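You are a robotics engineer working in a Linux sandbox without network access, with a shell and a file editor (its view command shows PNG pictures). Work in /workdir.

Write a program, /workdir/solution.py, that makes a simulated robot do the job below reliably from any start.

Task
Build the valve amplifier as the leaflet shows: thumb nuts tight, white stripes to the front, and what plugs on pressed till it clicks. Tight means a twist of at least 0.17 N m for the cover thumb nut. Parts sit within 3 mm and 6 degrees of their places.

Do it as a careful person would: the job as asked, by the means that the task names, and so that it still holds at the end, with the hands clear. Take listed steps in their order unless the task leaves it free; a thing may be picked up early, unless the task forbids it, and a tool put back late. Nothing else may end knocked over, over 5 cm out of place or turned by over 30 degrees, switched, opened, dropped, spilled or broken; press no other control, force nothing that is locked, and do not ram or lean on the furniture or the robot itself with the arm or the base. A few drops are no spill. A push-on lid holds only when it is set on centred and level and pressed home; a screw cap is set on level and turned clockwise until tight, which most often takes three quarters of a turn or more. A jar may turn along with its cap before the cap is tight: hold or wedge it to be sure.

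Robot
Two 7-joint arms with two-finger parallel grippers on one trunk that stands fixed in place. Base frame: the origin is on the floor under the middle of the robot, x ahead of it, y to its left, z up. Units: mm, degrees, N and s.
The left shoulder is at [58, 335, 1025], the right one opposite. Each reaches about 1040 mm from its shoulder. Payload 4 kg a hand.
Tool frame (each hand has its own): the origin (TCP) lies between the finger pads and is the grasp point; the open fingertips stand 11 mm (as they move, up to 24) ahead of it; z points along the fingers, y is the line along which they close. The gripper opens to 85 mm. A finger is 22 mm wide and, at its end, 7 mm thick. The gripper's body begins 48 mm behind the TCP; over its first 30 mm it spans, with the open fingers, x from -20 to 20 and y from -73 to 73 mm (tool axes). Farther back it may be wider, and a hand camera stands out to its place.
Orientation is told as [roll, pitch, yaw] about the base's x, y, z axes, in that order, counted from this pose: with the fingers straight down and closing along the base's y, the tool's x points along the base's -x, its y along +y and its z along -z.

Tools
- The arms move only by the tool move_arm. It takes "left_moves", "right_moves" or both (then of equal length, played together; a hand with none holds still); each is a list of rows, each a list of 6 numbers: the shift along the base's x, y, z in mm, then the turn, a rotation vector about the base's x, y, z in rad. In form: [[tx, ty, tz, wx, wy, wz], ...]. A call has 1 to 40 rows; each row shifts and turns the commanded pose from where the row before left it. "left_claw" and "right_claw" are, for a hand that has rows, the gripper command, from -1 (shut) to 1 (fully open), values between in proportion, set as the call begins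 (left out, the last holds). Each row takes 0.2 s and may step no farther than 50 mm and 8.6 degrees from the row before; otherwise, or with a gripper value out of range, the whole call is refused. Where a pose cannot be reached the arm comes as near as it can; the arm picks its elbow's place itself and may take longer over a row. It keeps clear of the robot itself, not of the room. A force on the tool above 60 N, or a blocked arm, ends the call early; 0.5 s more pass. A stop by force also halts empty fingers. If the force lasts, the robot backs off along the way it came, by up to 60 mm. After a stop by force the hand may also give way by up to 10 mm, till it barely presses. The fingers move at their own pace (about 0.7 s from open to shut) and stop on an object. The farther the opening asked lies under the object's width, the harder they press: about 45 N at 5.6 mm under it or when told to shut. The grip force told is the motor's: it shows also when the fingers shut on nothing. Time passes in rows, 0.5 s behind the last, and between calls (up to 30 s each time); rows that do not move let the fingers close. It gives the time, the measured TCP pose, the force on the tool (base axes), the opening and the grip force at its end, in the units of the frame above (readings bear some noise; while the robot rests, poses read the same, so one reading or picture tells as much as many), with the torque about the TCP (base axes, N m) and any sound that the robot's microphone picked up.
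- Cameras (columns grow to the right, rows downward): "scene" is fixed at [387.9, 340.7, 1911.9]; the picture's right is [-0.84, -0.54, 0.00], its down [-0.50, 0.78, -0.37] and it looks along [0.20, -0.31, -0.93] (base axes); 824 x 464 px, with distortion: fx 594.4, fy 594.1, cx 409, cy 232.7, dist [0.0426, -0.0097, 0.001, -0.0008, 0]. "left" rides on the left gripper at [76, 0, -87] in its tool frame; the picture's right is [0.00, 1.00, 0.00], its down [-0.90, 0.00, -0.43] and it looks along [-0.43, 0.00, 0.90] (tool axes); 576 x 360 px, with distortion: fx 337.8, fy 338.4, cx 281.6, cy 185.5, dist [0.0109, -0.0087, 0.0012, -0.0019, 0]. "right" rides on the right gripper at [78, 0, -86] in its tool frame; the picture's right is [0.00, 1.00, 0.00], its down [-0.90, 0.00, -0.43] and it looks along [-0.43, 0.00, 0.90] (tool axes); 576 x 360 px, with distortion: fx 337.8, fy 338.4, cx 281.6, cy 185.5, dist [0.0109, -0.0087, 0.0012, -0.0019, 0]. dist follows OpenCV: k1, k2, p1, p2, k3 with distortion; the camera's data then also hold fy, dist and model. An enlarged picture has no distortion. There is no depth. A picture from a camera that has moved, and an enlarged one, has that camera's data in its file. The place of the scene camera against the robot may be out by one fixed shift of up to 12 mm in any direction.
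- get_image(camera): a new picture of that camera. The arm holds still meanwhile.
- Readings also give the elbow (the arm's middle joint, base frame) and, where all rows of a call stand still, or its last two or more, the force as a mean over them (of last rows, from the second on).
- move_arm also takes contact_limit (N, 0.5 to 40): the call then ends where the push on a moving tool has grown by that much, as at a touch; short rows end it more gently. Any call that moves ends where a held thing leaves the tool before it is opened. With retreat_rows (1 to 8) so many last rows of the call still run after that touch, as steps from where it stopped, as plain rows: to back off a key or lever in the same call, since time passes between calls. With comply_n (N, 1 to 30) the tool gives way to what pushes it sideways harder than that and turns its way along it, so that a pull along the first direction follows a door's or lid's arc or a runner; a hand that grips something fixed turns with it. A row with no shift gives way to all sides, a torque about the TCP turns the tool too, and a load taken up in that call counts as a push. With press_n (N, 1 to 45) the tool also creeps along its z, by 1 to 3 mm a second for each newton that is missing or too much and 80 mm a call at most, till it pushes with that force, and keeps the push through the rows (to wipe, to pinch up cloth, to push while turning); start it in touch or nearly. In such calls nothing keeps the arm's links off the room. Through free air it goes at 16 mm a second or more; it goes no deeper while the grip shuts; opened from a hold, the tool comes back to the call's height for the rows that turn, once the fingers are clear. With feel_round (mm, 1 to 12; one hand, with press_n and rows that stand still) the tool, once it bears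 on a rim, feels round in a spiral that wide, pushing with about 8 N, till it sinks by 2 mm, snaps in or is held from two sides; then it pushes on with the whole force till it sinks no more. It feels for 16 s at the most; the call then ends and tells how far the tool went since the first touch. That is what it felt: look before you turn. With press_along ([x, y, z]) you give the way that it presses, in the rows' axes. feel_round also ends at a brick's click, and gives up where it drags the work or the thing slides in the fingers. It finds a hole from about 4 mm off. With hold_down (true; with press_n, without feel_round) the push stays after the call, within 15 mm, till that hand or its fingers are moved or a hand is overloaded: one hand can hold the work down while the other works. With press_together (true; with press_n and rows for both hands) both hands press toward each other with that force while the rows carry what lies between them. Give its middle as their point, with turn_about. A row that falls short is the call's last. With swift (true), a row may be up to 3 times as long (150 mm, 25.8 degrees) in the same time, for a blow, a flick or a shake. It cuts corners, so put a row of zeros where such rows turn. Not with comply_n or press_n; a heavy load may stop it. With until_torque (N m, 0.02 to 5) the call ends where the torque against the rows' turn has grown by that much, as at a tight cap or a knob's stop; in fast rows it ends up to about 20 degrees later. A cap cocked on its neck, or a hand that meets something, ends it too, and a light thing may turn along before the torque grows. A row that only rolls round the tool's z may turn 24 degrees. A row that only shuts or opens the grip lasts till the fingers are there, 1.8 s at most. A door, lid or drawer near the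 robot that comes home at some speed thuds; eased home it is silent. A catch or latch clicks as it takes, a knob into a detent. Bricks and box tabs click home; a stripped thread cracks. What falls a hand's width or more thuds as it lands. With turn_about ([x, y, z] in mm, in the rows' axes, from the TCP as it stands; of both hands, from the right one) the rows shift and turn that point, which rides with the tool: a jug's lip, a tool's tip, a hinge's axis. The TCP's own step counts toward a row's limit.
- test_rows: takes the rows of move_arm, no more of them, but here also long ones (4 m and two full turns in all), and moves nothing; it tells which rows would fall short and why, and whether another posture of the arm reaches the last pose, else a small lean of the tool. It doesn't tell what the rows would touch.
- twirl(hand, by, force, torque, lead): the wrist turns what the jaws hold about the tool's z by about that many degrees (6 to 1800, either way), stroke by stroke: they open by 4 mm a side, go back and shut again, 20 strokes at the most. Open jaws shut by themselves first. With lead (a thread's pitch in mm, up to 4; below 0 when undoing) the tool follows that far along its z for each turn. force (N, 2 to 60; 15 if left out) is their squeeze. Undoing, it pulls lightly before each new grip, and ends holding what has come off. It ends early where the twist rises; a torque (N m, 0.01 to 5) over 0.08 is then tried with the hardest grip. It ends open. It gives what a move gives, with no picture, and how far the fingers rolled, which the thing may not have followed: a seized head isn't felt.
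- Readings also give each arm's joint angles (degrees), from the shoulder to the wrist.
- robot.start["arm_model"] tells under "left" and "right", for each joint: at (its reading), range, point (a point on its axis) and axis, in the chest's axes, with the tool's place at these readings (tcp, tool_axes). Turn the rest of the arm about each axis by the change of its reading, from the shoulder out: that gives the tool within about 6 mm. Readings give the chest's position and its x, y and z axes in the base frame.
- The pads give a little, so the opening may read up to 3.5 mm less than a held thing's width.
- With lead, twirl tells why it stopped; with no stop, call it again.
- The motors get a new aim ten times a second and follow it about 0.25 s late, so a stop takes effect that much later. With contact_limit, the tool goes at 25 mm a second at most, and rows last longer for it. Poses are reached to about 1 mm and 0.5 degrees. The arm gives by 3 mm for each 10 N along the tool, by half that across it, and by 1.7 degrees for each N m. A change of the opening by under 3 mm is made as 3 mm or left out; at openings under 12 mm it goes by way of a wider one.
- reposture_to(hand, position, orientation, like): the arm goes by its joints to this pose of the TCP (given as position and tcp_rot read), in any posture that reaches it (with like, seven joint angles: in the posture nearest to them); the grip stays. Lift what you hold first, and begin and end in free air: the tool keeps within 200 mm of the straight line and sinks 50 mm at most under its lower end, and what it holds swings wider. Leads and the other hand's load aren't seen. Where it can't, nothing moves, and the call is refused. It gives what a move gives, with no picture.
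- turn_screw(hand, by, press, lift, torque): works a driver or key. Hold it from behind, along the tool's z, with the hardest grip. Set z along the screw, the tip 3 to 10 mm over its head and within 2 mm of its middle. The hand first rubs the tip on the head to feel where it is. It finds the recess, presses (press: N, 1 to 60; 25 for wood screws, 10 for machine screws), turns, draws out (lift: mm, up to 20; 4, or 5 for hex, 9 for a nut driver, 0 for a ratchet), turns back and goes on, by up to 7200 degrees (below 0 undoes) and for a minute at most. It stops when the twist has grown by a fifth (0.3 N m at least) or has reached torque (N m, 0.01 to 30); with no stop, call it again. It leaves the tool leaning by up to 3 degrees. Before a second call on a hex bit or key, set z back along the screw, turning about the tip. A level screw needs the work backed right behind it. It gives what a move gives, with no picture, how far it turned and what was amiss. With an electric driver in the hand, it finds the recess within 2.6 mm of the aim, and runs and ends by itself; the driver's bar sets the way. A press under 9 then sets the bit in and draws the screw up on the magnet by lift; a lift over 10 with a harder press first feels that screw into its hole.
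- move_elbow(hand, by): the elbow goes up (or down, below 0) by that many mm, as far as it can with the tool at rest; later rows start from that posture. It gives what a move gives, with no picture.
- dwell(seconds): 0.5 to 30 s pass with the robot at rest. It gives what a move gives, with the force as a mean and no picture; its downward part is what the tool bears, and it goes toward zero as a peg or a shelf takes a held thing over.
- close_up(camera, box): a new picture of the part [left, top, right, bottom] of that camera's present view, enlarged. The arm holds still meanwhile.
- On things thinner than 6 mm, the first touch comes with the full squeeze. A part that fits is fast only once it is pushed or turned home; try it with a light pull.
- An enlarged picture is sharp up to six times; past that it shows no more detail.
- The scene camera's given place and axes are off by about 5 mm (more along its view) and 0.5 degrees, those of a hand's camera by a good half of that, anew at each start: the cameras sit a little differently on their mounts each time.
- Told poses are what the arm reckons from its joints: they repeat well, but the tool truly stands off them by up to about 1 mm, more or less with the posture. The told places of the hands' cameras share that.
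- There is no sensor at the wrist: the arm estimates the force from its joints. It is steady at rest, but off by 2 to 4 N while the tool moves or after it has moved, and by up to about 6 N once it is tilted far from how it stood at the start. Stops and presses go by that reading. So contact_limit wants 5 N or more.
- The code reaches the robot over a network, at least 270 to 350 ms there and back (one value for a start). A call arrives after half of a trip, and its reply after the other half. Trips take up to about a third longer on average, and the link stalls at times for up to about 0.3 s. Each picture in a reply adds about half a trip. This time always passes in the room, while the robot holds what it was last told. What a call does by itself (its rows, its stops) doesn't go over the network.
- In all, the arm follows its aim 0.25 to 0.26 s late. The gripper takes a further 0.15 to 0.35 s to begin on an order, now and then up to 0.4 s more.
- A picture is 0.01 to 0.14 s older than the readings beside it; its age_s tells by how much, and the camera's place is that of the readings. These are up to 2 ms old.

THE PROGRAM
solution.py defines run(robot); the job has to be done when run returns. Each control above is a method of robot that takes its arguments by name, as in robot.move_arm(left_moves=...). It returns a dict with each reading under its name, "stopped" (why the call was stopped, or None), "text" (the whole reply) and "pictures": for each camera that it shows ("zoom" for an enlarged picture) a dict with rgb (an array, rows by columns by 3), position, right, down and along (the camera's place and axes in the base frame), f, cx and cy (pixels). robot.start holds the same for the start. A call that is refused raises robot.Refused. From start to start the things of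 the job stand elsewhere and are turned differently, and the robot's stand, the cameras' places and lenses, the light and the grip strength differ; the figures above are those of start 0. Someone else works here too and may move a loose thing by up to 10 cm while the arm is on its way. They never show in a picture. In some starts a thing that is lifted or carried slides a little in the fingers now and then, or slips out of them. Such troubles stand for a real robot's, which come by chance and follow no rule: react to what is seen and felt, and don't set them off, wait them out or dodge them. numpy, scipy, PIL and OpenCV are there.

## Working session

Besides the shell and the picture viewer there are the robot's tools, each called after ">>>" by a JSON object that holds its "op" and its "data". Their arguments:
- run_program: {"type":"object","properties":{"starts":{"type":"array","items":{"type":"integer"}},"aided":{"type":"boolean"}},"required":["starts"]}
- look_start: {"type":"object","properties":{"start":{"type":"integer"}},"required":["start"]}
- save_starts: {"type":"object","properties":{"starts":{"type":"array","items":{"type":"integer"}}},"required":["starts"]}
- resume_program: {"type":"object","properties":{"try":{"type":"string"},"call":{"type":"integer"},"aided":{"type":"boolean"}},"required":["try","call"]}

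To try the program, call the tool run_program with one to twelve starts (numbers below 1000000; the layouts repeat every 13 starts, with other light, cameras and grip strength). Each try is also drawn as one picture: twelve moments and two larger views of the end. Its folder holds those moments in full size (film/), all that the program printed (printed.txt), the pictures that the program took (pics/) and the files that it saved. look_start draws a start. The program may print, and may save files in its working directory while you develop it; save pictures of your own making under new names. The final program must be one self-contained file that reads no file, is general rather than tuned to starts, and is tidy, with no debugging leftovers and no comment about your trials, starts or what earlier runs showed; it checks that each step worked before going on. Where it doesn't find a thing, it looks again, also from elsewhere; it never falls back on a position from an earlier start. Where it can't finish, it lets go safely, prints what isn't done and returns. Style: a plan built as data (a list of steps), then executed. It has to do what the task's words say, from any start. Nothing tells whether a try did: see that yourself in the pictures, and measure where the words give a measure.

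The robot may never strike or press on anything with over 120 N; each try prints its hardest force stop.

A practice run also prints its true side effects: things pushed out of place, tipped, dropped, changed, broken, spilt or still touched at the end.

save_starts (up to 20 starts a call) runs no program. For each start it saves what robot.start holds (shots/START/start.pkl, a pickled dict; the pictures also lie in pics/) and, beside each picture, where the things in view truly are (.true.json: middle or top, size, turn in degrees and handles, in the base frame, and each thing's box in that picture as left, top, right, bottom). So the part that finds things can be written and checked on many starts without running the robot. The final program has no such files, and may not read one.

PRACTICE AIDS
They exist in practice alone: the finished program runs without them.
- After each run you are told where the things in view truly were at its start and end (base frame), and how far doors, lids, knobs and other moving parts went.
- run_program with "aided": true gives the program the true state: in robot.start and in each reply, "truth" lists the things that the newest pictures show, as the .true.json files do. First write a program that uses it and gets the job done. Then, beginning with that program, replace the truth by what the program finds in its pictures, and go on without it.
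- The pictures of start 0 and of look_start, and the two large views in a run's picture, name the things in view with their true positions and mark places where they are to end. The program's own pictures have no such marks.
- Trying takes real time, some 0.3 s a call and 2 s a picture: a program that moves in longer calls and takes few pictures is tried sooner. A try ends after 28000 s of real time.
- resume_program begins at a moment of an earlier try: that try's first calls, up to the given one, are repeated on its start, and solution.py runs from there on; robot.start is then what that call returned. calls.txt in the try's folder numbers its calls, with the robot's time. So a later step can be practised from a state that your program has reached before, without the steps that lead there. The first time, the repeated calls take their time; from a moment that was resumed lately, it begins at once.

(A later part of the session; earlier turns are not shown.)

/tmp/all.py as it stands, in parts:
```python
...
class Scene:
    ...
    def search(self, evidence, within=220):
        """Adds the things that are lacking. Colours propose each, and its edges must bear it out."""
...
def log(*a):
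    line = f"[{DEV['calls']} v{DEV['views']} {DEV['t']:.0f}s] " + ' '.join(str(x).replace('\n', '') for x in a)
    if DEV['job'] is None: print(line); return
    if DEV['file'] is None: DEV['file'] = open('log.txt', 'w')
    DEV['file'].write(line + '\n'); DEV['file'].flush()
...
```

```bash
cd /workdir; OMP_NUM_THREADS=1 python3 vv.py runs/020_start149 33 35 36 39 44 50 -p; awk -F'[][ ]' '$2>=222 && $2<=228' runs/020_start149/log.txt | cut -c1-200;  awk -F'[][ ]' '$2>=52 && $2<=60' runs/020_start149/log.txt | cut -c1-220
```

```text
[222 v49 469s]     mv r 2 {'_claw': -0.06} at [ 753.6 -140.4  930.8] err [-0.6 -0.4  0.6] 0.2 F [ 0.  -0.1 -1.2] Mz -0.05 w 40.3 q [  8  48 -15  61  14  51  -8] 
[223 v50 469s] chassis 0.8 339 [-0.3 -0.3  0.2  0.  -0.  -0.1]
[224 v50 470s]     mv r 1 {} at [ 753.6 -140.4  930.7] err [-0.1  0.1  0.3] 0.2 F [-0.1 -0.1 -1.2] Mz -0.05 w 40.3 q [  8  48 -15  61  14  51  -8] 
[225 v50 473s]     mv r 4 {'limit': 9} at [ 753.5 -141.1  891.7] err [-0.2 -0.6 -0.2] 0.2 F [-0.2 -0.1 -0.1] Mz 0.29 w 40.3 q [  8  50 -14  64  15  46  -8] 
[226 v50 475s]     mv r 4 {'swift': True} at [ 760.3 -146.6  892.3] err [-0.5 -0.4  0.4] 0.3 F [-0.7  1.1 -0.8] Mz 0.12 w 40.3 q [ -3  70 -50  28  25  83  70] 
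[227 v50 477s]     mv r 1 {'_claw': -1.0} at [ 761.  -148.2  898.5] err [ 0.2 -2.   6.6] 0.3 F [-2.4 -1.4  6.2] Mz -0.18 w 0.0 q [ -3  70 -49  27  25  83  70] 
[227 v50 477s] 
[227 v50 477s] PRINT   a thumb nut is not on its stud
[52 v21 116s]     mv r 8 {'_claw': -0.04} at [ 682.5 -244.6  819.4] err [-0.2  0.   0.1] 0.5 F [-0.3  1.6 -1.1] Mz -0.03 w 40.7 q [-28  56 -44  88  22  29  40] 
[53 v22 116s] review True thumb nut 0 [ 689.6 -235.9  766.9] [-0.5  0.3  0.2] 0.82 45 4.9 4.9
[54 v22 118s]     mv r 1 {} at [ 681.  -244.6  819.5] err [-1.1 -0.4  0.4] 0.4 F [ 0.2  1.3 -1.6] Mz -0.01 w 40.7 q [-28  56 -44  88  22  29  39] 
[55 v22 120s]     mv r 3 {'limit': 9} at [ 681.6 -244.4  789.4] err [-0.5 -0.2 -0.1] 0.3 F [-0.6  0.6  0.1] Mz 0.2 w 40.7 q [-28  59 -43  88  23  26  40] 
[56 v23 120s] at grasp 0.8 52 4.9 [ 0.   0.1  0.3 -0.1  0.   0. ] hand off [-0.6 -0.2  0.3]
[57 v23 122s]     mv r 1 {'_claw': -1.0} at [ 681.6 -244.9  789.7] err [-0.2 -0.7  0.5] 0.1 F [-0.7  0.6  0.4] Mz 0.2 w 24.8 q [-28  59 -43  88  23  26  40] 
[58 v23 123s]     mv r 2 {} at [ 681.  -245.   811.9] err [-0.8 -0.8  0.7] 0.2 F [ 0.2  1.3 -1.4] Mz -0.12 w 24.8 q [-28  57 -44  88  22  28  39] 
[59 v23 126s]   call move_arm {} stopped in row 8 (right hand): the held thing left the tool; the commanded pose is now the measured one [] [-0.4, 1.0, -1.4] 0.0 []
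[59 v23 126s]     mv r 9 {} at [743.6  47.5 916. ] err [-10.4 -42.8   0. ] 1.4 F [-0.4  1.  -1.4] Mz -0.09 w 0.0 q [ 13  56 -31  54  22  46  10] 
[59 v23 126s] 
[59 v23 126s] PRINT   the right hand did not get through: stopped in row 8 (right hand): the held thing left the tool; the commanded pose is now the measured one
```

View /workdir/view/vv.png

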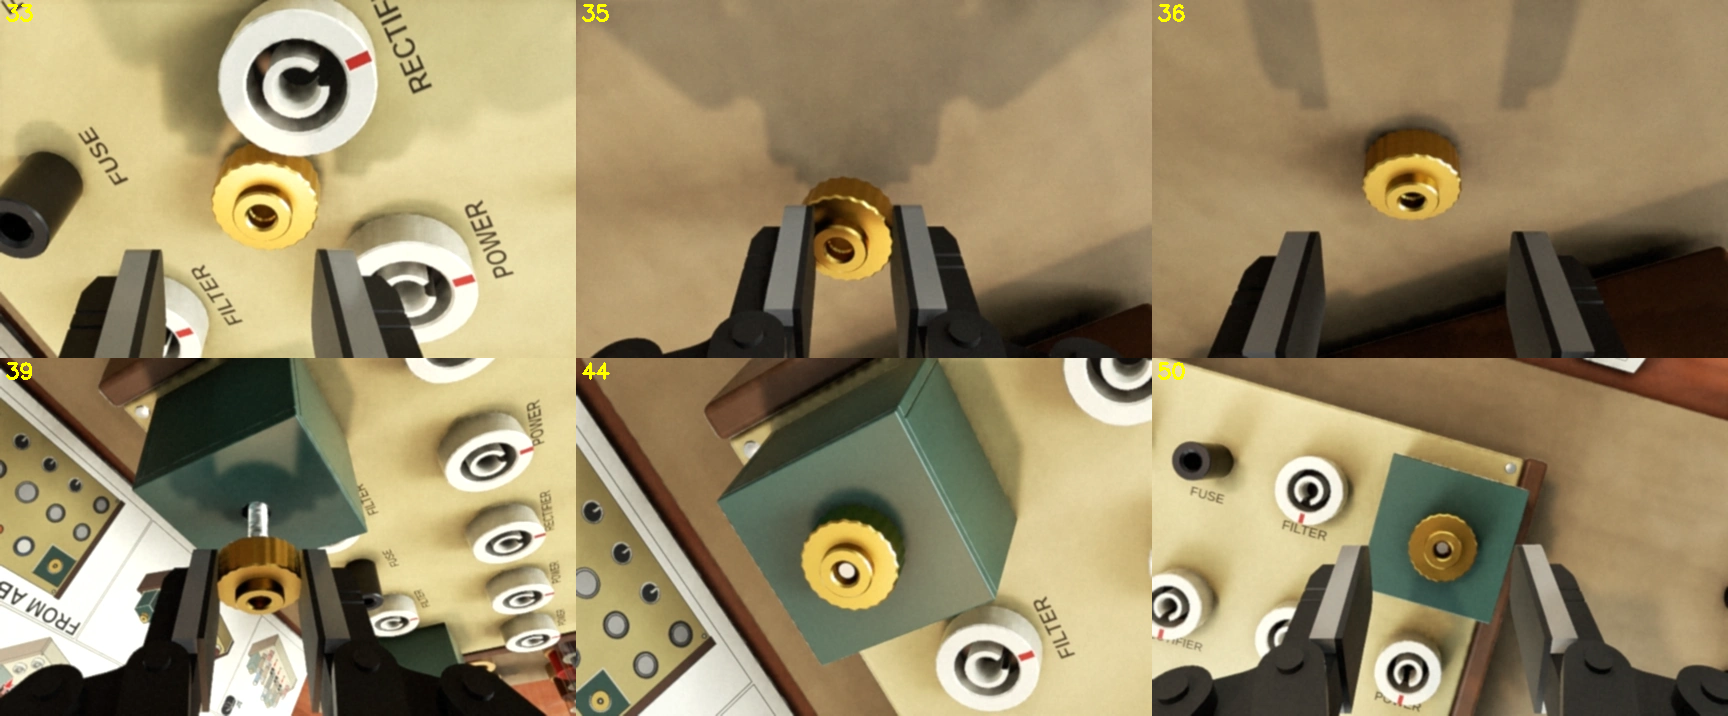

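```bash
cd /workdir; awk -F'[][ ]' '$2>=140 && $2<=162' runs/020_start147/log.txt | cut -c1-215
```

```text
[140 v28 350s]     mv l 6 {'swift': True} at [755.2  88.6 892. ] err [ 0.8 -0.4 -0.5] 0.2 F [-0.2  0.  -0.9] Mz -0.16 w 39.9 q [ 40  69  45  30 -12  80 -74] 
[141 v28 351s]     mv l 1 {'_claw': -1.0} at [754.6  87.2 892.9] err [ 0.2 -1.8  0.4] 0.3 F [ 0.2 -1.1 -0.3] Mz -0.2 w 24.3 q [ 40  69  45  30 -12  80 -74] 
[142 v28 355s]     mv l 6 {'swift': True, 'orque': 0.55} at [758.3 109.  892.9] err [0.2 1.5 1.4] 0.6 F [-3.2  5.6  3.2] Mz -0.25 w 24.3 q [-10  66 -54  48  25  62  54] 
[143 v28 357s]     mv l 1 {'_claw': -0.06} at [758.2 109.1 892.8] err [0.1 1.6 1.3] 0.7 F [ 1.8  1.1 -1.1] Mz -0.26 w 39.9 q [-10  66 -54  48  25  62  54] 
[143 v28 357s] stroke 125 0.44 -0.25 0.01
[144 v28 360s]     mv l 6 {'swift': True} at [755.4  88.3 892.9] err [ 1.  -0.7  0.4] 0.2 F [ 0.   0.6 -1.9] Mz -0.18 w 39.9 q [ 41  70  49  29 -16  81 -73] 
[145 v28 362s]     mv l 1 {'_claw': -1.0} at [754.8  87.1 893.4] err [ 0.4 -1.9  0.9] 0.4 F [ 1.3 -3.9  1.6] Mz -0.03 w 24.3 q [ 41  70  49  28 -16  81 -73] 
[146 v28 364s]   call move_arm {'swift': True, 'until_torque': 0.55} stopped in row 2 (left hand): the held thing left the tool; the commanded pose is now the measured one [] [-1.5, 1.1, 1.3] 0.0 []
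[146 v28 364s]     mv l 6 {'swift': True, 'orque': 0.55} at [748.5  89.  899.3] err [ -9.6 -18.5   7.8] 95.7 F [-1.5  1.1  1.3] Mz -0.03 w 0.0 q [ 44  54  36  62  -8  48 -44] 
[147 v28 365s]     mv l 3 {} at [748.6  89.3 899.4] err [-2.3 -4.9  7.9] 0.4 F [-8.4 -1.2 10.4] Mz 0.02 w 0.0 q [ 42  53  33  65  -8  44 -39] 
[148 v28 368s]     mv l 1 {'_claw': -0.06} at [748.2  89.9 899.4] err [-2.7 -4.3  7.9] 0.4 F [ 0.   1.4 -1.7] Mz -0.13 w 39.9 q [ 42  52  33  65  -8  44 -39] 
[148 v28 368s] stroke 34 0.35 0.02 0.15
[149 v28 370s]     mv l 2 {'swift': True} at [755.5  88.7 892.4] err [ 1.1 -0.3 -0.1] 0.1 F [ 0.6 -0.5  1.2] Mz -0.04 w 39.9 q [ 41  70  49  30 -16  80 -73] 
[150 v28 372s]     mv l 1 {'_claw': -1.0} at [755.7  88.5 892.6] err [ 1.3 -0.5  0.1] 0.2 F [2.6 0.1 0.7] Mz -0.03 w 24.3 q [ 41  70  49  30 -16  80 -73] 
[151 v28 374s]   call move_arm {'swift': True, 'until_torque': 0.55} stopped in row 4 (left hand): the held thing left the tool; the commanded pose is now the measured one [] [0.1, 1.6, 0.4] 0.0 []
[151 v28 374s]     mv l 6 {'swift': True, 'orque': 0.55} at [750.5  98.8 900.1] err [-7.6 -8.7  8.6] 60.8 F [0.1 1.6 0.4] Mz -0.02 w 0.0 q [ 21  45   2  74   4  30 -10] 
[152 v28 375s]     mv l 3 {} at [751.5  97.5 900.1] err [ 0.5 -3.1  8.6] 0.3 F [-3.6  2.3 10.1] Mz -0.17 w 0.0 q [17 45 -3 74  4 30 -4] 
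[153 v28 378s]     mv l 1 {'_claw': -0.06} at [751.3  97.6 900.1] err [ 0.3 -3.   8.6] 0.3 F [1.6 1.  0.1] Mz -0.05 w 39.9 q [17 45 -3 74  4 30 -4] 
[153 v28 378s] stroke 69 0.16 -0.17 -0.12
[154 v28 380s]     mv l 4 {'swift': True} at [754.6  88.5 892.4] err [ 0.2 -0.5 -0.1] 0.4 F [-0.1  0.1 -2.8] Mz -0.11 w 39.9 q [ 40  69  42  29 -10  80 -75] 
[155 v28 382s]     mv l 1 {'_claw': -1.0} at [755.4  87.5 892. ] err [ 1.  -1.5 -0.5] 0.4 F [ 1.7 -2.9 -2.6] Mz 0.07 w 25.2 q [ 40  69  42  29 -10  80 -75] 
[156 v28 384s]   call move_arm {'swift': True, 'until_torque': 0.55} stopped in row 2 (left hand): the held thing left the tool; the commanded pose is now the measured one [] [-1.6, -0.6, -0.7] 0.0 []
[156 v28 384s]     mv l 6 {'swift': True, 'orque': 0.55} at [753.4  87.8 900.3] err [ -4.7 -19.7   8.8] 103.4 F [-1.6 -0.6 -0.7] Mz -0.18 w 0.0 q [ 44  58  39  56 -10  55 -52] 
[157 v28 385s]     mv l 3 {} at [753.5  87.5 900.2] err [ 2.1 -5.4  8.7] 1.0 F [ 0.2 -1.9  7.3] Mz -0.22 w 0.0 q [ 44  56  37  60  -9  50 -47] 
[158 v28 388s]     mv l 1 {'_claw': -0.06} at [753.4  87.5 900.2] err [ 2.  -5.4  8.7] 1.0 F [ 0.3  0.7 -2. ] Mz -0.26 w 39.9 q [ 44  56  37  60  -9  50 -47] 
[158 v28 388s] stroke 27 0.08 -0.22 0.04
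[159 v28 389s]     mv l 2 {'swift': True} at [754.9  88.5 892.7] err [ 0.5 -0.5  0.2] 0.3 F [ 0.5  0.7 -1.1] Mz -0.12 w 39.9 q [ 40  69  46  29 -13  80 -74] 
[160 v28 391s]     mv l 1 {'_claw': -1.0} at [755.5  87.7 891.8] err [ 1.1 -1.3 -0.7] 0.4 F [ 4.7 -2.3 -1. ] Mz 0.12 w 24.9 q [ 40  70  46  28 -14  81 -74] 
[161 v28 393s]   call move_arm {'swift': True, 'until_torque': 0.55} stopped in row 2 (left hand): the held thing left the tool; the commanded pose is now the measured one [] [-0.8, -1.4, 0.9] 0.0 []
[161 v28 393s]     mv l 6 {'swift': True, 'orque': 0.55} at [753.4  87.6 900.3] err [ -4.7 -19.9   8.8] 103.4 F [-0.8 -1.4  0.9] Mz -0.21 w 0.0 q [ 45  58  39  55  -9  55 -52] 
[162 v28 394s]     mv l 3 {} at [753.3  87.7 900.2] err [ 1.9 -5.2  8.7] 0.8 F [ 1.5 -2.7  9.5] Mz -0.24 w 0.0 q [ 44  56  37  59  -9  50 -47] 
```

```bash
cd /workdir; awk -F'[][ ]' '$2>=52 && $2<=86' runs/020_start143/log.txt | grep -v "    mv" | cut -c1-215
```

```text
[53 v22 115s] review True thumb nut 0 [ 689.3 -286.1  766.9] [ 0.2 -0.6  0.1] 0.55 37 4.7 4.5
[56 v23 118s] at grasp 0.64 56 4.4 [ 0.3 -0.3  0.4 -0.2  0.1 -0. ] hand off [-0.  -0.1 -0.1]
[60 v24 124s] chassis 0.96 176 [ 0.7 -1.  -1.7 -0.   0.   0. ]
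[60 v24 124s] held 0.42 37 [[-0.2  0.   0. ] [-0.  -0.1 -0. ]] 0.62 54 [[-1.7 -0.   2.1] [ 0.   0.5  0. ]]
[60 v24 124s] line up [ 0.3  2.8 31. ] 0.8 2.78
[62 v25 127s] chassis 0.89 175 [ 0.1 -0.1  0.2 -0.   0.   0. ]
[62 v25 127s] held 0.62 54 [[-0.  0.  0.] [ 0.  0.  0.]] 0.75 66 [[-0.2  0.1  1.7] [-0.  -0.1 -0. ]]
[62 v25 127s] line up [ 0.  -0.3 17.4] 0.2 0.27
[64 v25 130s]   call move_arm {'contact_limit': 7} stopped in row 5 (right hand): the force on the tool changed by as much as was asked; the commanded pose now l [] [-1.1, 2.7, 1.3] 24.1 []
[64 v25 130s] lowered 9.5
[67 v26 132s] chassis 0.87 173 [ 0.   0.4 -0.1 -0.  -0.   0.1]
[67 v26 132s] held 0.78 68 [[-0.1  0.   0.2] [-0.  -0.1 -0. ]] 0.76 66 [[-0.3 -0.   1.2] [ 0.  -0.2  0. ]]
[67 v26 132s] line up [-0.9  0.4 17. ] 0.8 0.95
[69 v27 134s] chassis 0.93 177 [-0.5  0.2  0.2 -0.   0.  -0.2]
[69 v27 134s] held 0.72 63 [[-0.   0.   0.1] [-0.  -0.1 -0. ]] 0.72 63 [[-0.2 -0.1  1. ] [-0.  -0.3  0. ]]
[69 v27 134s] line up [-0.3  0.4 16.7] 0.4 0.49
[71 v27 138s]   call move_arm {'contact_limit': 7} stopped in row 4 (right hand): the force on the tool changed by as much as was asked; the commanded pose now l [] [-1.4, 1.8, 0.9] 24.1 []
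[71 v27 138s] lowered 9.8
[72 v27 155s]   call move_arm {'press_n': 9, 'press_along': [0, 0, -1], 'feel_round': 4} None [] [-4.7, 1.9, 9.3] 24.1 ['the right tool went since the first touch: [-0.3, 0.1, -0.7]']
[72 v27 155s] felt 9.0 [-0.6  0.2]
[75 v28 157s] chassis 0.95 191 [ 0.1  0.  -0.2 -0.   0.   0. ]
[75 v28 157s] held 0.67 58 [[ 0.1  0.1  0.1] [-0.1 -0.  -0. ]] 0.72 63 [[ 0.   0.1  0.7] [-0.  -0.4 -0. ]]
[75 v28 157s] line up [ 0.5 -1.3 21.7] 2.3 1.37
[77 v29 159s] chassis 0.97 185 [ 0.4 -0.3  0.  -0.   0.   0.1]
[77 v29 159s] held 0.73 64 [[ 0.  -0.   0.1] [-0.1 -0.1 -0. ]] 0.74 63 [[-0.1 -0.2  1.1] [-0.  -0.9  0. ]]
[77 v29 159s] line up [ 0.1  0.7 15.8] 0.6 0.69
[79 v29 163s]   call move_arm {'contact_limit': 7} stopped in row 5 (right hand): the force on the tool changed by as much as was asked; the commanded pose now l [] [-1.8, 2.4, 1.0] 24.1 []
[79 v29 163s] lowered 9.8
[80 v29 171s]   call move_arm {'press_n': 9, 'press_along': [0, 0, -1], 'feel_round': 4} stopped in row 3 (right hand): it sank and bears again, or is held from two sides; the commanded pose is now t [] [-1.1, 1.7, 
[80 v29 171s] felt 9.5 [-0.6  0.1]
[82 v29 173s] 
[82 v29 173s] PRINT   the thumb nut did not go into its place
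[84 v29 177s]   call move_arm {} stopped in row 6 (right hand): the force on the tool passed its limit at 60 N (the readings are from after the [] [-1.5, 1.1, 0.2] 24.1 []
[84 v29 177s] 
[84 v29 177s] PRINT   the right hand did not get through: stopped in row 6 (right hand): the force on the tool passed its limit at 60 N (the readings are from after the stop); the commanded pose is now the measured 
[86 v29 182s]   call move_arm {} stopped in row 2 (right hand): the arm was blocked (hand on something outside); the commanded pose is now the  [] [0.5, -1.2, 0.7] 24.1 []
[86 v29 182s] 
[86 v29 182s] PRINT   the right hand did not get through: stopped in row 2 (right hand): the arm was blocked (hand on something outside); the commanded pose is now the measured one
```

```bash
cd /workdir; awk -F'[][ ]' '$2>=80 && $2<=90' runs/020_start143/log.txt | cut -c1-235; grep -E "fingers|survey" runs/020_start14*/log.txt | grep -v PRINT | cut -c1-200; OMP_NUM_THREADS=1 python3 vv.py runs/020_start143 23 24 25 27 29 30
```

```text
[80 v29 171s]   call move_arm {'press_n': 9, 'press_along': [0, 0, -1], 'feel_round': 4} stopped in row 3 (right hand): it sank and bears again, or is held from two sides; the commanded pose is now t [] [-1.1, 1.7, 0.5] 24.1 ['the righ
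[80 v29 171s]     mv r 3 {'ess_n': 9, 'along': [0, 0, -1], 'round': 4} at [694.   42.5 895.4] err [-0.4 -0.2 -0.3] 1.5 F [-1.1  1.7  0.5] Mz 0.03 w 24.1 q [ 15  56 -34  56  30  54  -1] ['the right tool went since the first touch: [-0.3
[80 v29 171s] felt 9.5 [-0.6  0.1]
[81 v29 172s]     mv r 1 {} at [694.2  42.5 895.5] err [  0.2   0.  -10.4] 0.4 F [  3.2   5.1 -12.1] Mz 0.01 w 24.1 q [ 15  56 -34  56  29  55  -1] 
[82 v29 173s]     mv r 1 {} at [694.2  42.6 895.6] err [  0.2   0.1 -10.3] 0.7 F [  6.6   7.  -14.4] Mz 0.03 w 24.1 q [ 15  56 -34  55  29  56  -1] 
[82 v29 173s] 
[82 v29 173s] PRINT   the thumb nut did not go into its place
[84 v29 177s]   call move_arm {} stopped in row 6 (right hand): the force on the tool passed its limit at 60 N (the readings are from after the [] [-1.5, 1.1, 0.2] 24.1 []
[84 v29 177s]     mv r 6 {} at [807.3 -57.9 849.2] err [-0.6  1.5 53.2] 1.2 F [-1.5  1.1  0.2] Mz 0.01 w 24.1 q [  8  69 -35  34  27  61  18] 
[84 v29 177s] 
[84 v29 177s] PRINT   the right hand did not get through: stopped in row 6 (right hand): the force on the tool passed its limit at 60 N (the readings are from after the stop); the commanded pose is now the measured one
[86 v29 182s]   call move_arm {} stopped in row 2 (right hand): the arm was blocked (hand on something outside); the commanded pose is now the  [] [0.5, -1.2, 0.7] 24.1 []
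[86 v29 182s]     mv r 2 {} at [815.3 -62.1 842.7] err [ 7.8 -2.5 46.8] 2.9 F [ 0.5 -1.2  0.7] Mz 0.2 w 24.1 q [  6  70 -36  35  25  59  20] 
[86 v29 182s] 
[86 v29 182s] PRINT   the right hand did not get through: stopped in row 2 (right hand): the arm was blocked (hand on something outside); the commanded pose is now the measured one
[88 v29 186s]   call move_arm {} stopped in row 2 (right hand): the arm was blocked (hand on something outside); the commanded pose is now the  [] [-1.7, -0.5, 1.9] 24.1 []
[88 v29 186s]     mv r 2 {} at [815.6 -62.7 840.1] err [ 8.3 -2.1 44.2] 2.8 F [-1.7 -0.5  1.9] Mz -0.08 w 24.1 q [  4  70 -37  37  23  57  22] 
[88 v29 186s] 
[88 v29 186s] PRINT   the right hand did not get through: stopped in row 2 (right hand): the arm was blocked (hand on something outside); the commanded pose is now the measured one
[90 v29 190s]     mv r 3 {} at [ 805.9 -194.3  811.6] err [ 0.6  1.2 -0.1] 0.1 F [-1.9  1.4  1.1] Mz -0.08 w 24.1 q [-10  68 -39  51  21  50  30] 
runs/020_start143/log.txt:[15 v9 21s] fingers left 1.0 [ 2.5  0.6 -7.5] [0.8 0.8 0.8]
runs/020_start143/log.txt:[16 v10 21s] fingers right 0.99 [-1.1 -0.5  0.7] [0.8 0.8 0.8]
runs/020_start143/log.txt:[16 v10 21s] survey [633.4 -67.2 809.9] -91.7547110205373 [('fuse stand', 1)]
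runs/020_start144/log.txt:[15 v9 19s] fingers left 1.0 [ 0.4  1.2 -6.9] [1.  1.1 1.1]
runs/020_start144/log.txt:[16 v10 19s] fingers right 0.98 [-0.4 -1.2 -3.4] [0.9 0.9 0.9]
runs/020_start144/log.txt:[16 v10 19s] survey [700.5 -19.7 811.6] -89.93411840608282 []
runs/020_start145/log.txt:[15 v9 19s] fingers left 1.0 [ 2.2 -0.2  0.8] [0.8 0.8 0.8]
runs/020_start145/log.txt:[16 v10 19s] fingers right 1.0 [ 1.8  2.  -0.6] [0.9 1.  1. ]
runs/020_start145/log.txt:[16 v10 19s] survey [700.9 -20.6 812.2] -90.08127921549531 []
runs/020_start146/log.txt:[15 v9 21s] fingers left 1.0 [3.5 0.  0.3] [0.7 0.7 0.6]
runs/020_start146/log.txt:[16 v10 21s] fingers right 0.99 [ 1.6  1.3 -1.3] [0.8 0.8 0.7]
runs/020_start146/log.txt:[16 v10 21s] survey [699.   30.9 810.5] -89.76263631917821 [('ring', 1)]
runs/020_start147/log.txt:[16 v9 36s] fingers left 1.0 [ 0.3  3.6 -0.4] [0.8 0.8 0.8]
runs/020_start147/log.txt:[17 v10 36s] fingers right 1.0 [1.4 1.6 1.2] [0.8 0.8 0.8]
runs/020_start147/log.txt:[17 v10 36s] survey [700.1 -20.8 811.6] -89.95914963099769 []
runs/020_start148/log.txt:[15 v9 20s] fingers left 0.97 [1.9 2.7 3.5] [1.  1.  0.9]
runs/020_start148/log.txt:[16 v10 20s] fingers right 0.96 [ 5.1  1.7 -3.6] [1.  1.  0.9]
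runs/020_start148/log.txt:[16 v10 20s] survey [700.1 -19.4 810.9] -90.05960814116199 []
runs/020_start149/log.txt:[15 v9 20s] fingers left 0.99 [ 2.3  1.5 -1.3] [1. 1. 1.]
runs/020_start149/log.txt:[16 v10 20s] fingers right 0.99 [ 1.6  1.8 -5.5] [1.1 1.1 1.1]
runs/020_start149/log.txt:[16 v10 20s] survey [700.1 -20.2 810. ] -90.09188060207553 []
```

View /workdir/view/vv.png

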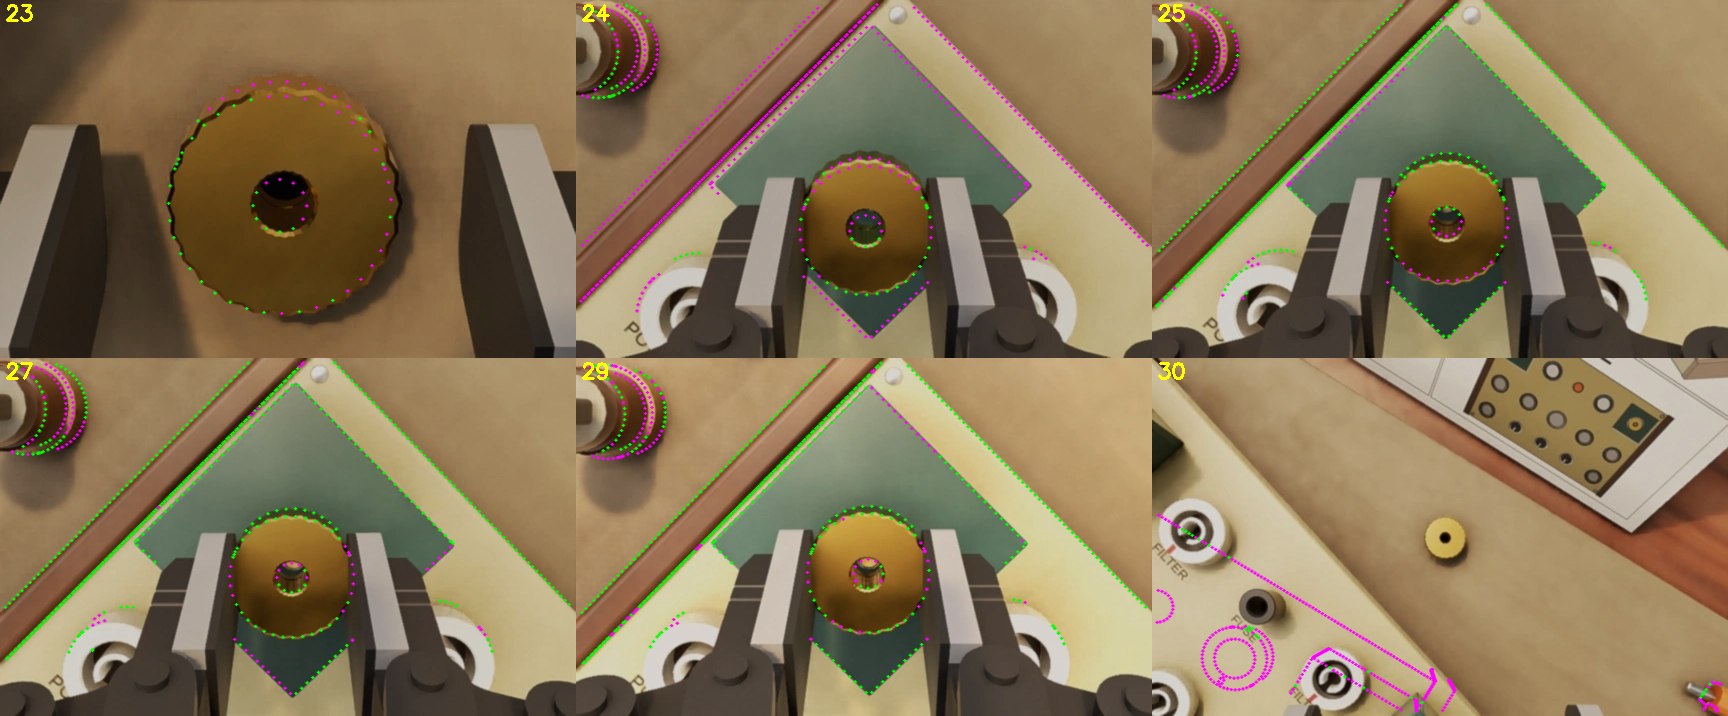

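```bash
cd /workdir; cat > held.py <<'E'
import re,glob,sys
for f in sorted(glob.glob('runs/0[12]*/log.txt')):
    kind=None
    for l in open(f):
        m=re.search(r'\] plan (\D+) \[',l)
        if m: kind=m.group(1)
        if '] held ' in l:
            n=[float(x) for x in re.findall(r'-?\d+\.?\d*',l.split('] held ')[1])]
            if len(n)!=16: continue
            if n[9]>1.1*n[1]+3 and n[8]>n[0]+0.06:
                print(f[5:17],l.split(']')[0][1:],kind,'still',n[:2],'slid',n[8:10],n[10:13],n[13:])
E
python3 held.py; grep -c "] held " runs/0[12]*/log.txt | awk -F: '{s+=$2} END {print s}'; grep -l "left the tool" runs/*/log.txt
```

```text
017_start1/l 384 v87 766s capacitor still [0.68, 56.0] slid [0.85, 70.0] [-0.3, 1.2, 10.5] [-0.1, -1.0, -0.5]
017_start1/l 405 v93 802s capacitor still [0.17, 9.0] slid [0.34, 16.0] [4.9, 0.0, 14.3] [0.1, -3.4, 0.0]
017_start1/l 410 v95 811s capacitor still [0.19, 11.0] slid [0.39, 20.0] [2.7, 0.4, 12.3] [-0.1, -3.9, -0.2]
020_start143 60 v24 124s thumb nut still [0.42, 37.0] slid [0.62, 54.0] [-1.7, -0.0, 2.1] [0.0, 0.5, 0.0]
020_start143 62 v25 127s thumb nut still [0.62, 54.0] slid [0.75, 66.0] [-0.2, 0.1, 1.7] [-0.0, -0.1, -0.0]
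020_start143 113 v38 228s thumb nut still [0.46, 40.0] slid [0.66, 58.0] [-2.4, 0.1, 6.3] [-0.0, 5.3, 0.0]
020_start143 256 v53 537s thumb nut still [0.59, 59.0] slid [0.75, 74.0] [-0.9, -0.1, 1.8] [-0.0, -2.2, -0.0]
020_start143 691 v182 1394s rectifier still [0.79, 59.0] slid [0.89, 71.0] [3.5, 0.4, -6.4] [0.5, -2.7, 0.4]
020_start144 167 v31 353s thumb nut still [0.53, 47.0] slid [0.7, 61.0] [-0.5, -0.1, 3.0] [0.0, -0.4, 0.0]
020_start145 360 v69 761s fuse carrier still [0.72, 68.0] slid [0.84, 80.0] [3.4, -0.0, -1.4] [0.1, -2.1, 0.1]
020_start145 431 v92 896s capacitor still [0.55, 108.0] slid [0.65, 129.0] [2.4, 0.4, -0.9] [-0.6, -1.2, -0.4]
020_start145 525 v128 1061s power valve still [0.65, 72.0] slid [0.76, 84.0] [-0.6, -0.1, 1.6] [0.0, 0.9, -0.0]
020_start146 505 v135 1042s power valve still [0.36, 30.0] slid [0.47, 39.0] [-7.8, -0.0, -14.6] [0.1, -13.7, 0.2]
020_start146 672 v179 1334s power valve still [0.67, 55.0] slid [0.76, 72.0] [9.3, 0.6, -8.5] [0.3, 5.7, -0.4]
020_start146 968 v266 1881s driver valve still [0.38, 38.0] slid [0.58, 55.0] [-2.9, -0.0, 5.5] [0.1, -2.8, 0.1]
020_start146 994 v273 1934s driver valve still [0.54, 51.0] slid [0.64, 65.0] [2.0, 0.3, -4.4] [0.0, 6.5, 0.0]
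020_start146 1020 v279 1980s driver valve still [0.46, 40.0] slid [0.57, 55.0] [-2.4, 0.1, -13.1] [-0.0, -2.3, -0.0]
020_start146 1024 v281 1984s driver valve still [0.5, 48.0] slid [0.57, 57.0] [0.3, -0.1, -1.3] [-0.0, 3.4, 0.1]
020_start146 1067 v293 2049s driver valve still [0.63, 59.0] slid [0.78, 75.0] [-0.2, 0.3, 1.8] [-0.4, 2.8, 0.4]
020_start146 1093 v303 2087s driver valve still [0.61, 55.0] slid [0.75, 71.0] [0.4, 0.0, 0.8] [0.1, 2.7, -0.1]
020_start149 173 v35 397s thumb nut still [0.19, 12.0] slid [0.36, 24.0] [-2.8, 0.4, 3.0] [-0.1, 19.3, 0.2]
020_start149 329 v75 831s power valve still [0.36, 23.0] slid [0.54, 43.0] [-5.8, -0.1, -14.1] [0.0, -17.7, 0.1]
020_start149 359 v83 892s power valve still [0.36, 24.0] slid [0.45, 36.0] [-5.4, -0.1, -13.9] [-0.1, -16.0, -0.4]
020_start149 375 v87 922s power valve still [0.39, 27.0] slid [0.53, 42.0] [-4.4, -0.1, -13.6] [-0.1, -17.9, -0.2]
020_start149 392 v92 957s power valve still [0.44, 32.0] slid [0.56, 45.0] [-6.8, 0.2, -11.7] [-0.1, -17.0, -0.3]
359
runs/017_start4/log.txt
runs/018_start4/log.txt
runs/019_start131/log.txt
runs/020_start143/log.txt
runs/020_start145/log.txt
runs/020_start147/log.txt
runs/020_start148/log.txt
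runs/020_start149/log.txt
```

```bash
cd /workdir; OMP_NUM_THREADS=1 python3 vv.py runs/020_start146 135 179 266 273 279 293; cp view/vv.png view/vv1.png;  OMP_NUM_THREADS=1 python3 vv.py runs/020_start149 74 75 83 87 92 93; cat vv.py
```

```text
import dev,pickle,sys,cv2,numpy as np
G=dev.load(); globals().update(G)
def get(folder,n):
    d=pickle.load(open(f'{folder}/v/{n}.pkl','rb'))
    v=View.__new__(View); v.rgb=cv2.imdecode(d['jpg'],cv2.IMREAD_COLOR).astype('f4'); v.told=d['told']; v.pose=d['pose']; v.f=d['f']; v.centre=d['centre']
    v.size=np.array(v.rgb.shape[1::-1]); v.softer={}; v.width=d['width']; v.tool=d['tool']
    v.hands=[Body(gripper(round(np.clip(v.width+2,0,85))),d['tool'])]
    S=thaw(folder,d) if d['chassis'] is not None else None
    held=None
    if d['load']:
        (n_,T,m,read),grasp,w=d['load']; held=Thing(KINDS[n_].shape if read else KINDS[n_].shape.plain,d['tool']@inverse(grasp),KINDS[n_],m)
    return v,S,held,d
if __name__=='__main__':
    folder=sys.argv[1]; ims=[]
    plain='-p' in sys.argv
    for n in [a for a in sys.argv[2:] if a!='-p']:
        v,S,held,d=get(folder,int(n))
        bodies=[b for b in [S.chassis,*S.things]+([held] if held else []) if v.holds(b)] if S else []
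        im=dev.overlay(G,v,[] if plain else bodies,S.bodies()+([held] if held else []) if S else [],S=1 if len(sys.argv)>6 else 1.4,spacing=2)
        cv2.putText(im,n,(5,20),0,0.7,(255,255,0),2); ims.append(im)
    dev.save('vv',ims,2 if len(ims)<5 else 3)
```

View /workdir/view/vv1.png

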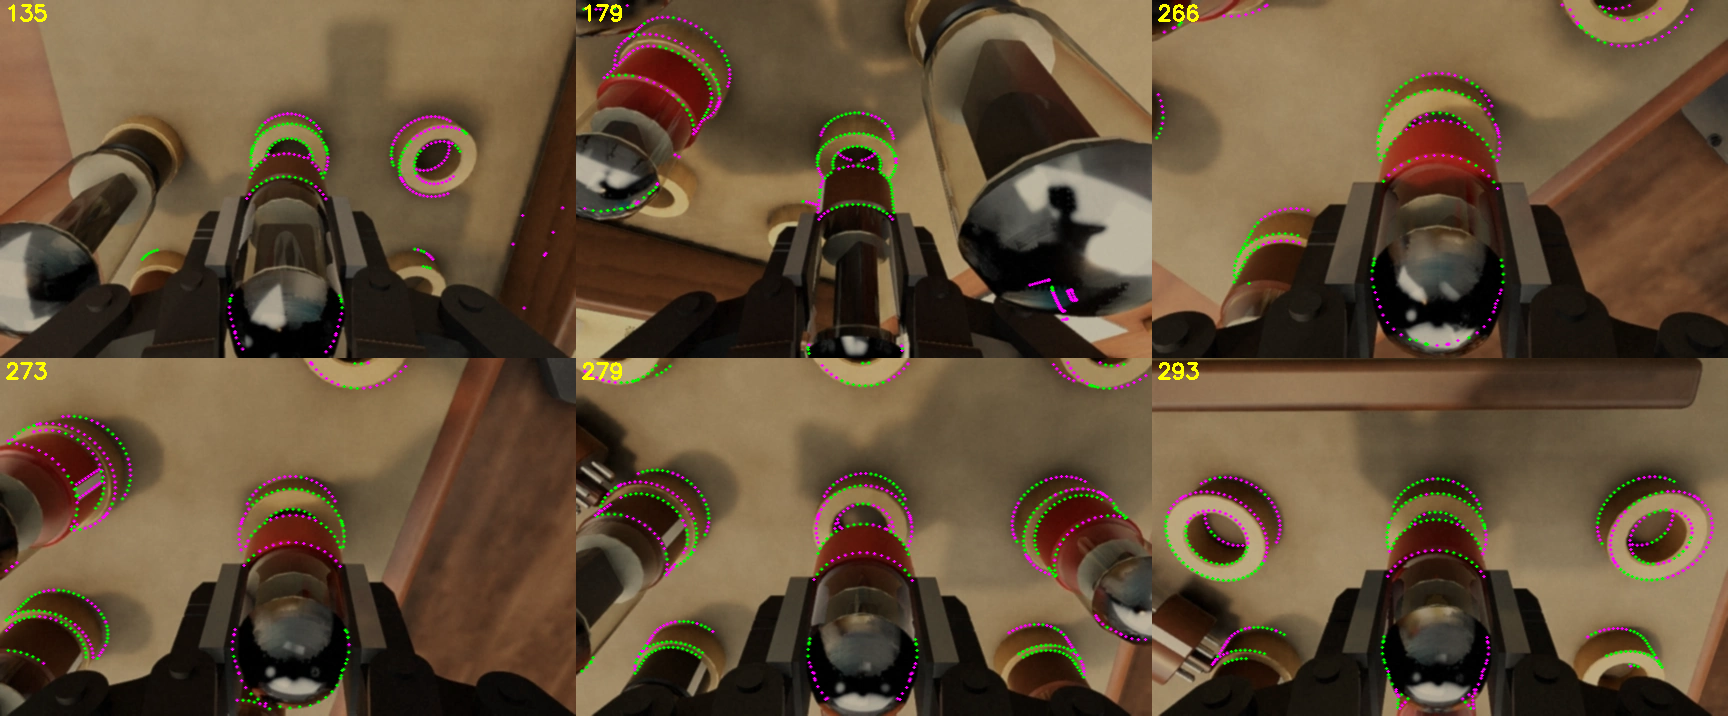

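View /workdir/view/vv.png

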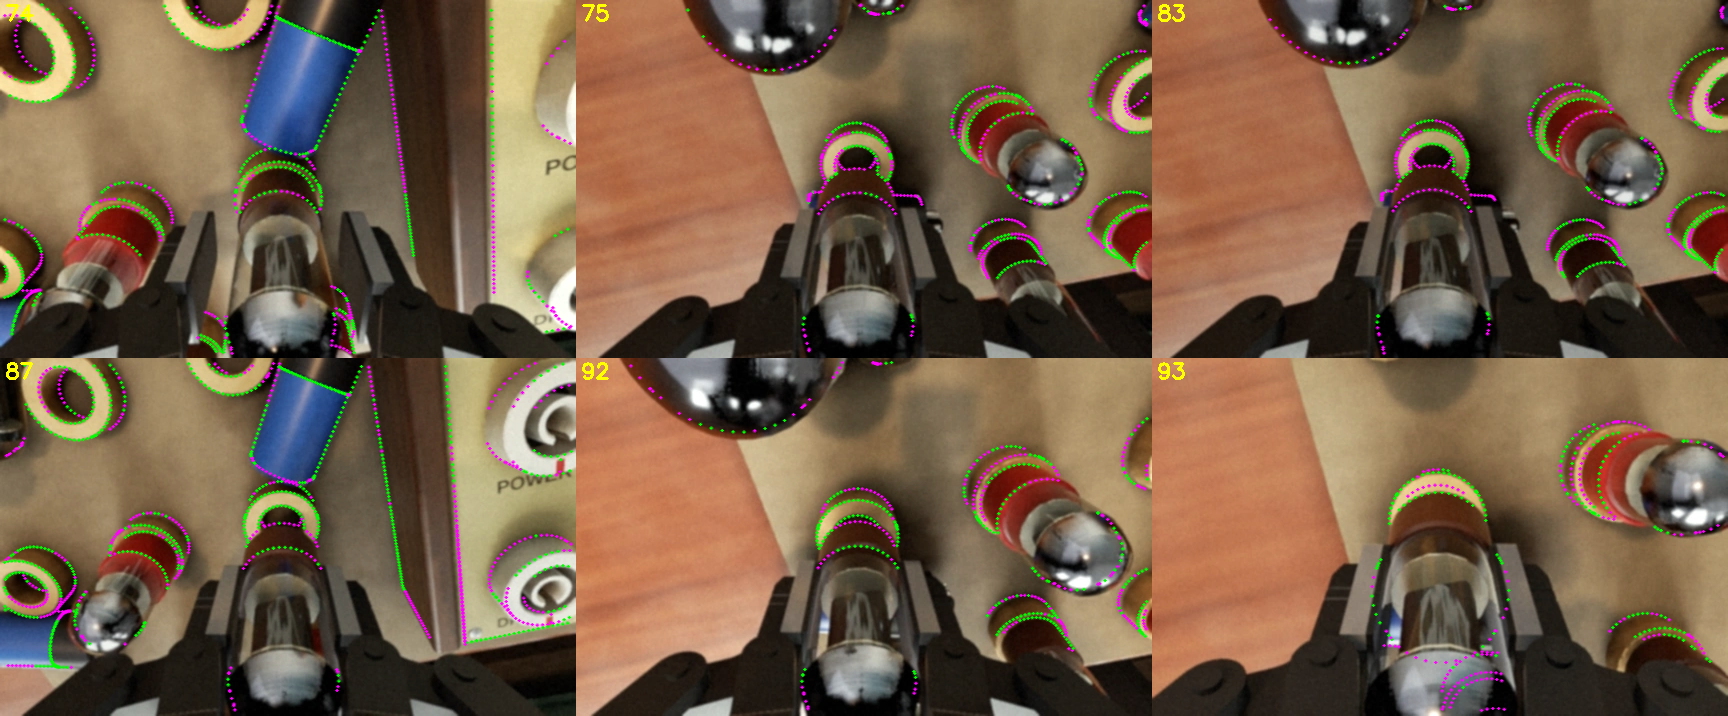

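```bash
cd /workdir; awk -F'[][ ]' '$2>=236 && $2<=310' runs/020_start149/log.txt | grep -v "    mv" | grep -vE "^\[[^]]*\] $" | cut -c1-185 | head -60
```

```text
[236 v51 616s] PRINT   no thumb nut can be gripped
[236 v51 616s] PRINT FAILED tighten thumb nut 2
[237 v51 648s] plan fuse carrier [ 575.1 -301.7  769.1] 89 right 16.8 margin 9.0 w 18 tilts 59 30 to [761.7 -20.3 833.4] 0 True
[239 v52 651s] review True fuse carrier 90 [ 575.1 -301.7  769.1] [-0.4  1.2 -0.1] 0.82 57 4.7 4.1
[242 v53 656s] at grasp 0.94 87 4.9 [ 0.2  0.  -0.2 -0.2  0.1 -0.1] hand off [-0.2 -0.1 -0. ]
[246 v54 665s] chassis 0.72 188 [0.8 0.4 0.4 0.  0.  0. ]
[246 v54 665s] held 0.3 27 [[-0.1  0.1 -0.1] [ 0.1  0.  -0. ]] 0.41 31 [[ 1.   0.4 11.2] [-0.1 16.4  0.3]]
[246 v54 665s] PRINT   the fuse carrier is not between the fingers as it was
[249 v55 671s] holder 0.23 20 [-4.4 -5.8 -0.2]
[249 v55 671s] held 0.87 72 [[ 0.   0.5 -0.1] [-0.1 -0.1 -0. ]] 0.62 59 [[ 5.8  0.2 -1.9] [-0.1  3.4  0.1]]
[249 v55 671s] line up [ 0.1 -0.3 35.2] 0.2 0.35
[249 v55 671s] PRINT   the fuse carrier sits badly between the fingers
[252 v56 678s] holder 0.64 57 [ 5.4  2.  -0.1]
[252 v56 678s] held 0.7 55 [[-0.   0.1 -0.1] [ 0.1 -0.2  0. ]] 0.75 71 [[-8.9 -0.3  5.1] [ 0.4 -3.7  0.4]]
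[252 v56 678s] line up [-4.5 -1.8 35.2] 0.3 4.95
[252 v56 678s] PRINT   the fuse carrier sits badly between the fingers
[254 v56 684s] PRINT   reposture_to was refused: it found no way there; nothing moved
[258 v56 700s]   call move_arm {'contact_limit': 7} stopped in row 4 (right hand): the force on the tool changed by as much as was asked; the commanded pose now l [] [-0.7, -0.8, 0.2] 1
[262 v57 706s] review False knob 0 [ 763.  -337.5  769.4] [-0.   0.2 -0. ] 0.93 72 3.4 3.4
[262 v57 706s] review False knob 0 [ 703.7 -348.2  769.4] [-0.1  0.1 -0.1] 0.88 64 3.5 3.5
[262 v57 706s] review False fuse stand 0 [ 685.7 -370.1  770.5] [-6.4 -1.3 -0.1] 0.75 53 2.0 -0.9
[262 v57 706s] searched [('fuse carrier', array([ 694., -258.,  777.]), 0)]
[262 v57 706s] plan fuse carrier [ 694.  -258.4  777. ] 0 right 4.9 margin 9.0 w 18 tilts 20 20 to [762.5 -19.9 833.8] 0 True
[264 v58 711s] review True fuse carrier 0 [ 694.  -258.4  777. ] [ 0.2 -0.4 -0. ] 1.0 32 5.0 4.8
[267 v59 714s] at grasp 1.0 45 4.7 [ 0.1 -0.3 -0.1 -0.1  0.1 -0. ] hand off [ 0.1 -0.1  0.2]
[271 v60 721s] chassis 0.79 103 [-0.8 -0.9 -0.9  0.  -0.   0.3]
[271 v60 721s] held 0.83 38 [[-0.1  0.2 -0.1] [ 0.  -0.1 -0. ]] 0.76 28 [[ -0.2  -0.    7.9] [  0.  -12.7   0. ]]
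[271 v60 721s] line up [ 0.7 -0.2 36.8] 0.3 0.76
[273 v61 724s] chassis 0.78 97 [-0.  -0.4 -0.1  0.  -0.   0.1]
[273 v61 724s] held 0.8 36 [[-0.  -0.1 -0. ] [ 0.  -0.1 -0. ]] 0.6 22 [[ -0.8   0.2  13.4] [ -0.1 -15.9  -0.2]]
[273 v61 724s] line up [-0.3  0.8 23.8] 0.4 0.87
[275 v61 728s]   call move_arm {'contact_limit': 7} stopped in row 5 (right hand): the force on the tool changed by as much as was asked; the commanded pose now l [] [-0.6, 1.4, -1.5] 1
[275 v61 728s] lowered 17.8
[277 v62 729s] chassis 0.8 97 [ 0.2  0.1  0.   0.  -0.   0. ]
[277 v62 729s] held 0.79 35 [[ 0.   0.  -0. ] [ 0.  -0.1 -0. ]] 0.74 28 [[ -0.   -0.1   7.9] [  0.  -12.6   0.1]]
[277 v62 729s] line up [ 0.2  0.  27.8] 0.2 0.25
[279 v63 730s] chassis 0.78 91 [-0.1  0.  -0.1  0.  -0.   0. ]
[279 v63 730s] held 0.76 35 [[ 0.  -0.  -0. ] [ 0.  -0.1  0. ]] 0.6 22 [[ -0.6   0.1  12.9] [ -0.1 -15.9  -0.2]]
[279 v63 730s] line up [ 0.1  0.1 23.7] 0.2 0.17
[281 v63 735s]   call move_arm {'contact_limit': 7} stopped in row 8 (right hand): the force on the tool changed by as much as was asked; the commanded pose now l [] [0.4, 0.4, -1.8] 17
[281 v63 735s] lowered 12.1
[282 v63 736s]   call move_arm {'press_n': 28, 'press_along': [0, 0, -1]} None [] [-3.2, -1.2, 10.0] 17.6 []
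[283 v63 738s]   call move_arm {'press_n': 37, 'press_along': [0, 0, -1]} None ['heard: snap'] [-11.0, -4.1, 23.6] 17.6 []
[284 v63 739s]   call move_arm {'press_n': 6, 'press_along': [0, 0, -1]} None [] [-3.8, -0.6, 8.7] 17.6 []
[288 v64 744s] chassis 0.81 71 [ 0.  -0.1 -0.1  0.  -0.   0. ]
[288 v64 744s] check fuse carrier True 0.9 39 [ 0.3 -0.3 -0.3] 0.0 0.0
[288 v64 744s] PRINT done: put on fuse carrier 1
[288 v64 744s] == done; next: put on capacitor 1 cpu 233 real 1730
[288 v64 744s] plan power valve [654.9 194.9 807.5] 0 left 1.1 margin 9.0 w 28 tilts 0 0 to [575.3 335.8 774.7] 0 False
[291 v65 760s] review False capacitor 90 [711.9 168.2 775.3] [-1.1 -0.4 -0. ] 0.69 109 3.9 4.0
[291 v65 760s] review False capacitor 86 [619.6 334.8 775.9] [ 0.8  1.  -0.4] 0.6 76 3.2 3.1
[291 v65 760s] review True power valve 0 [654.9 194.9 807.5] [-0.4  0.8 -0.1] 0.67 47 3.5 3.3
[291 v65 760s] review False driver valve 0 [655.9 265.7 797.4] [-1.3 -0.7  0.1] 0.69 49 3.5 3.5
[291 v65 760s] review False ring 0 [575.3 335.8 767.2] [-0.3  0.5  0.2] 0.71 86 3.3 2.7
[294 v66 764s] at grasp 0.56 53 3.0 [ 0.7 -0.2 -0.   0.2  1.  -0. ] hand off [-1.1  0.1  0.9]
[299 v67 772s] holder 1.0 76 [-0.7 -0.7  0. ]
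[299 v67 772s] held 0.5 46 [[ 0.1 -0.   0.1] [-0.2  0.1  0. ]] 0.39 47 [[-11.   -0.3 -12.7] [  0.3  16.   -0.9]]
[299 v67 772s] line up [ 0.6  0.5 27.5] 0.3 0.77
[301 v68 774s] holder 0.93 64 [-0.2 -0.1 -0. ]
[301 v68 774s] held 0.53 49 [[ 0.1 -0.   0.1] [-0.1  0.1  0. ]] 0.32 26 [[ -5.4  -0.1 -10.3] [  0.  -13.5   0. ]]
```

```bash
cd /workdir; OMP_NUM_THREADS=1 python3 vv.py runs/020_start149 53 54 55 56 60 62; awk -F'[][ ]' '$2>=242 && $2<=246' runs/020_start149/log.txt | cut -c1-200
```

```text
[242 v53 656s] at grasp 0.94 87 4.9 [ 0.2  0.  -0.2 -0.2  0.1 -0.1] hand off [-0.2 -0.1 -0. ]
[243 v53 658s]     mv r 1 {'_claw': -1.0} at [ 563.4 -325.2  783.3] err [-0.2 -0.5  0.1] 0.1 F [-0.3  1.4 -1.4] Mz 0.08 w 17.6 q [-69  89 -70 101  29  32  78] 
[244 v53 659s]     mv r 2 {} at [ 563.1 -324.8  805.3] err [-0.5 -0.1  0.1] 0.2 F [-1.3  1.9 -3.7] Mz -0.31 w 17.3 q [-69  86 -72 102  28  32  76] 
[245 v53 665s]     mv r 27 {} at [750.1 -31.6 891.9] err [-1.4 -1.3 -0.4] 0.3 F [-0.7  0.1 -2.4] Mz -0.06 w 17.3 q [  26   51   16   65  -38   43 -130] 
[246 v54 665s] chassis 0.72 188 [0.8 0.4 0.4 0.  0.  0. ]
[246 v54 665s] held 0.3 27 [[-0.1  0.1 -0.1] [ 0.1  0.  -0. ]] 0.41 31 [[ 1.   0.4 11.2] [-0.1 16.4  0.3]]
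[246 v54 665s] 
[246 v54 665s] PRINT   the fuse carrier is not between the fingers as it was
```

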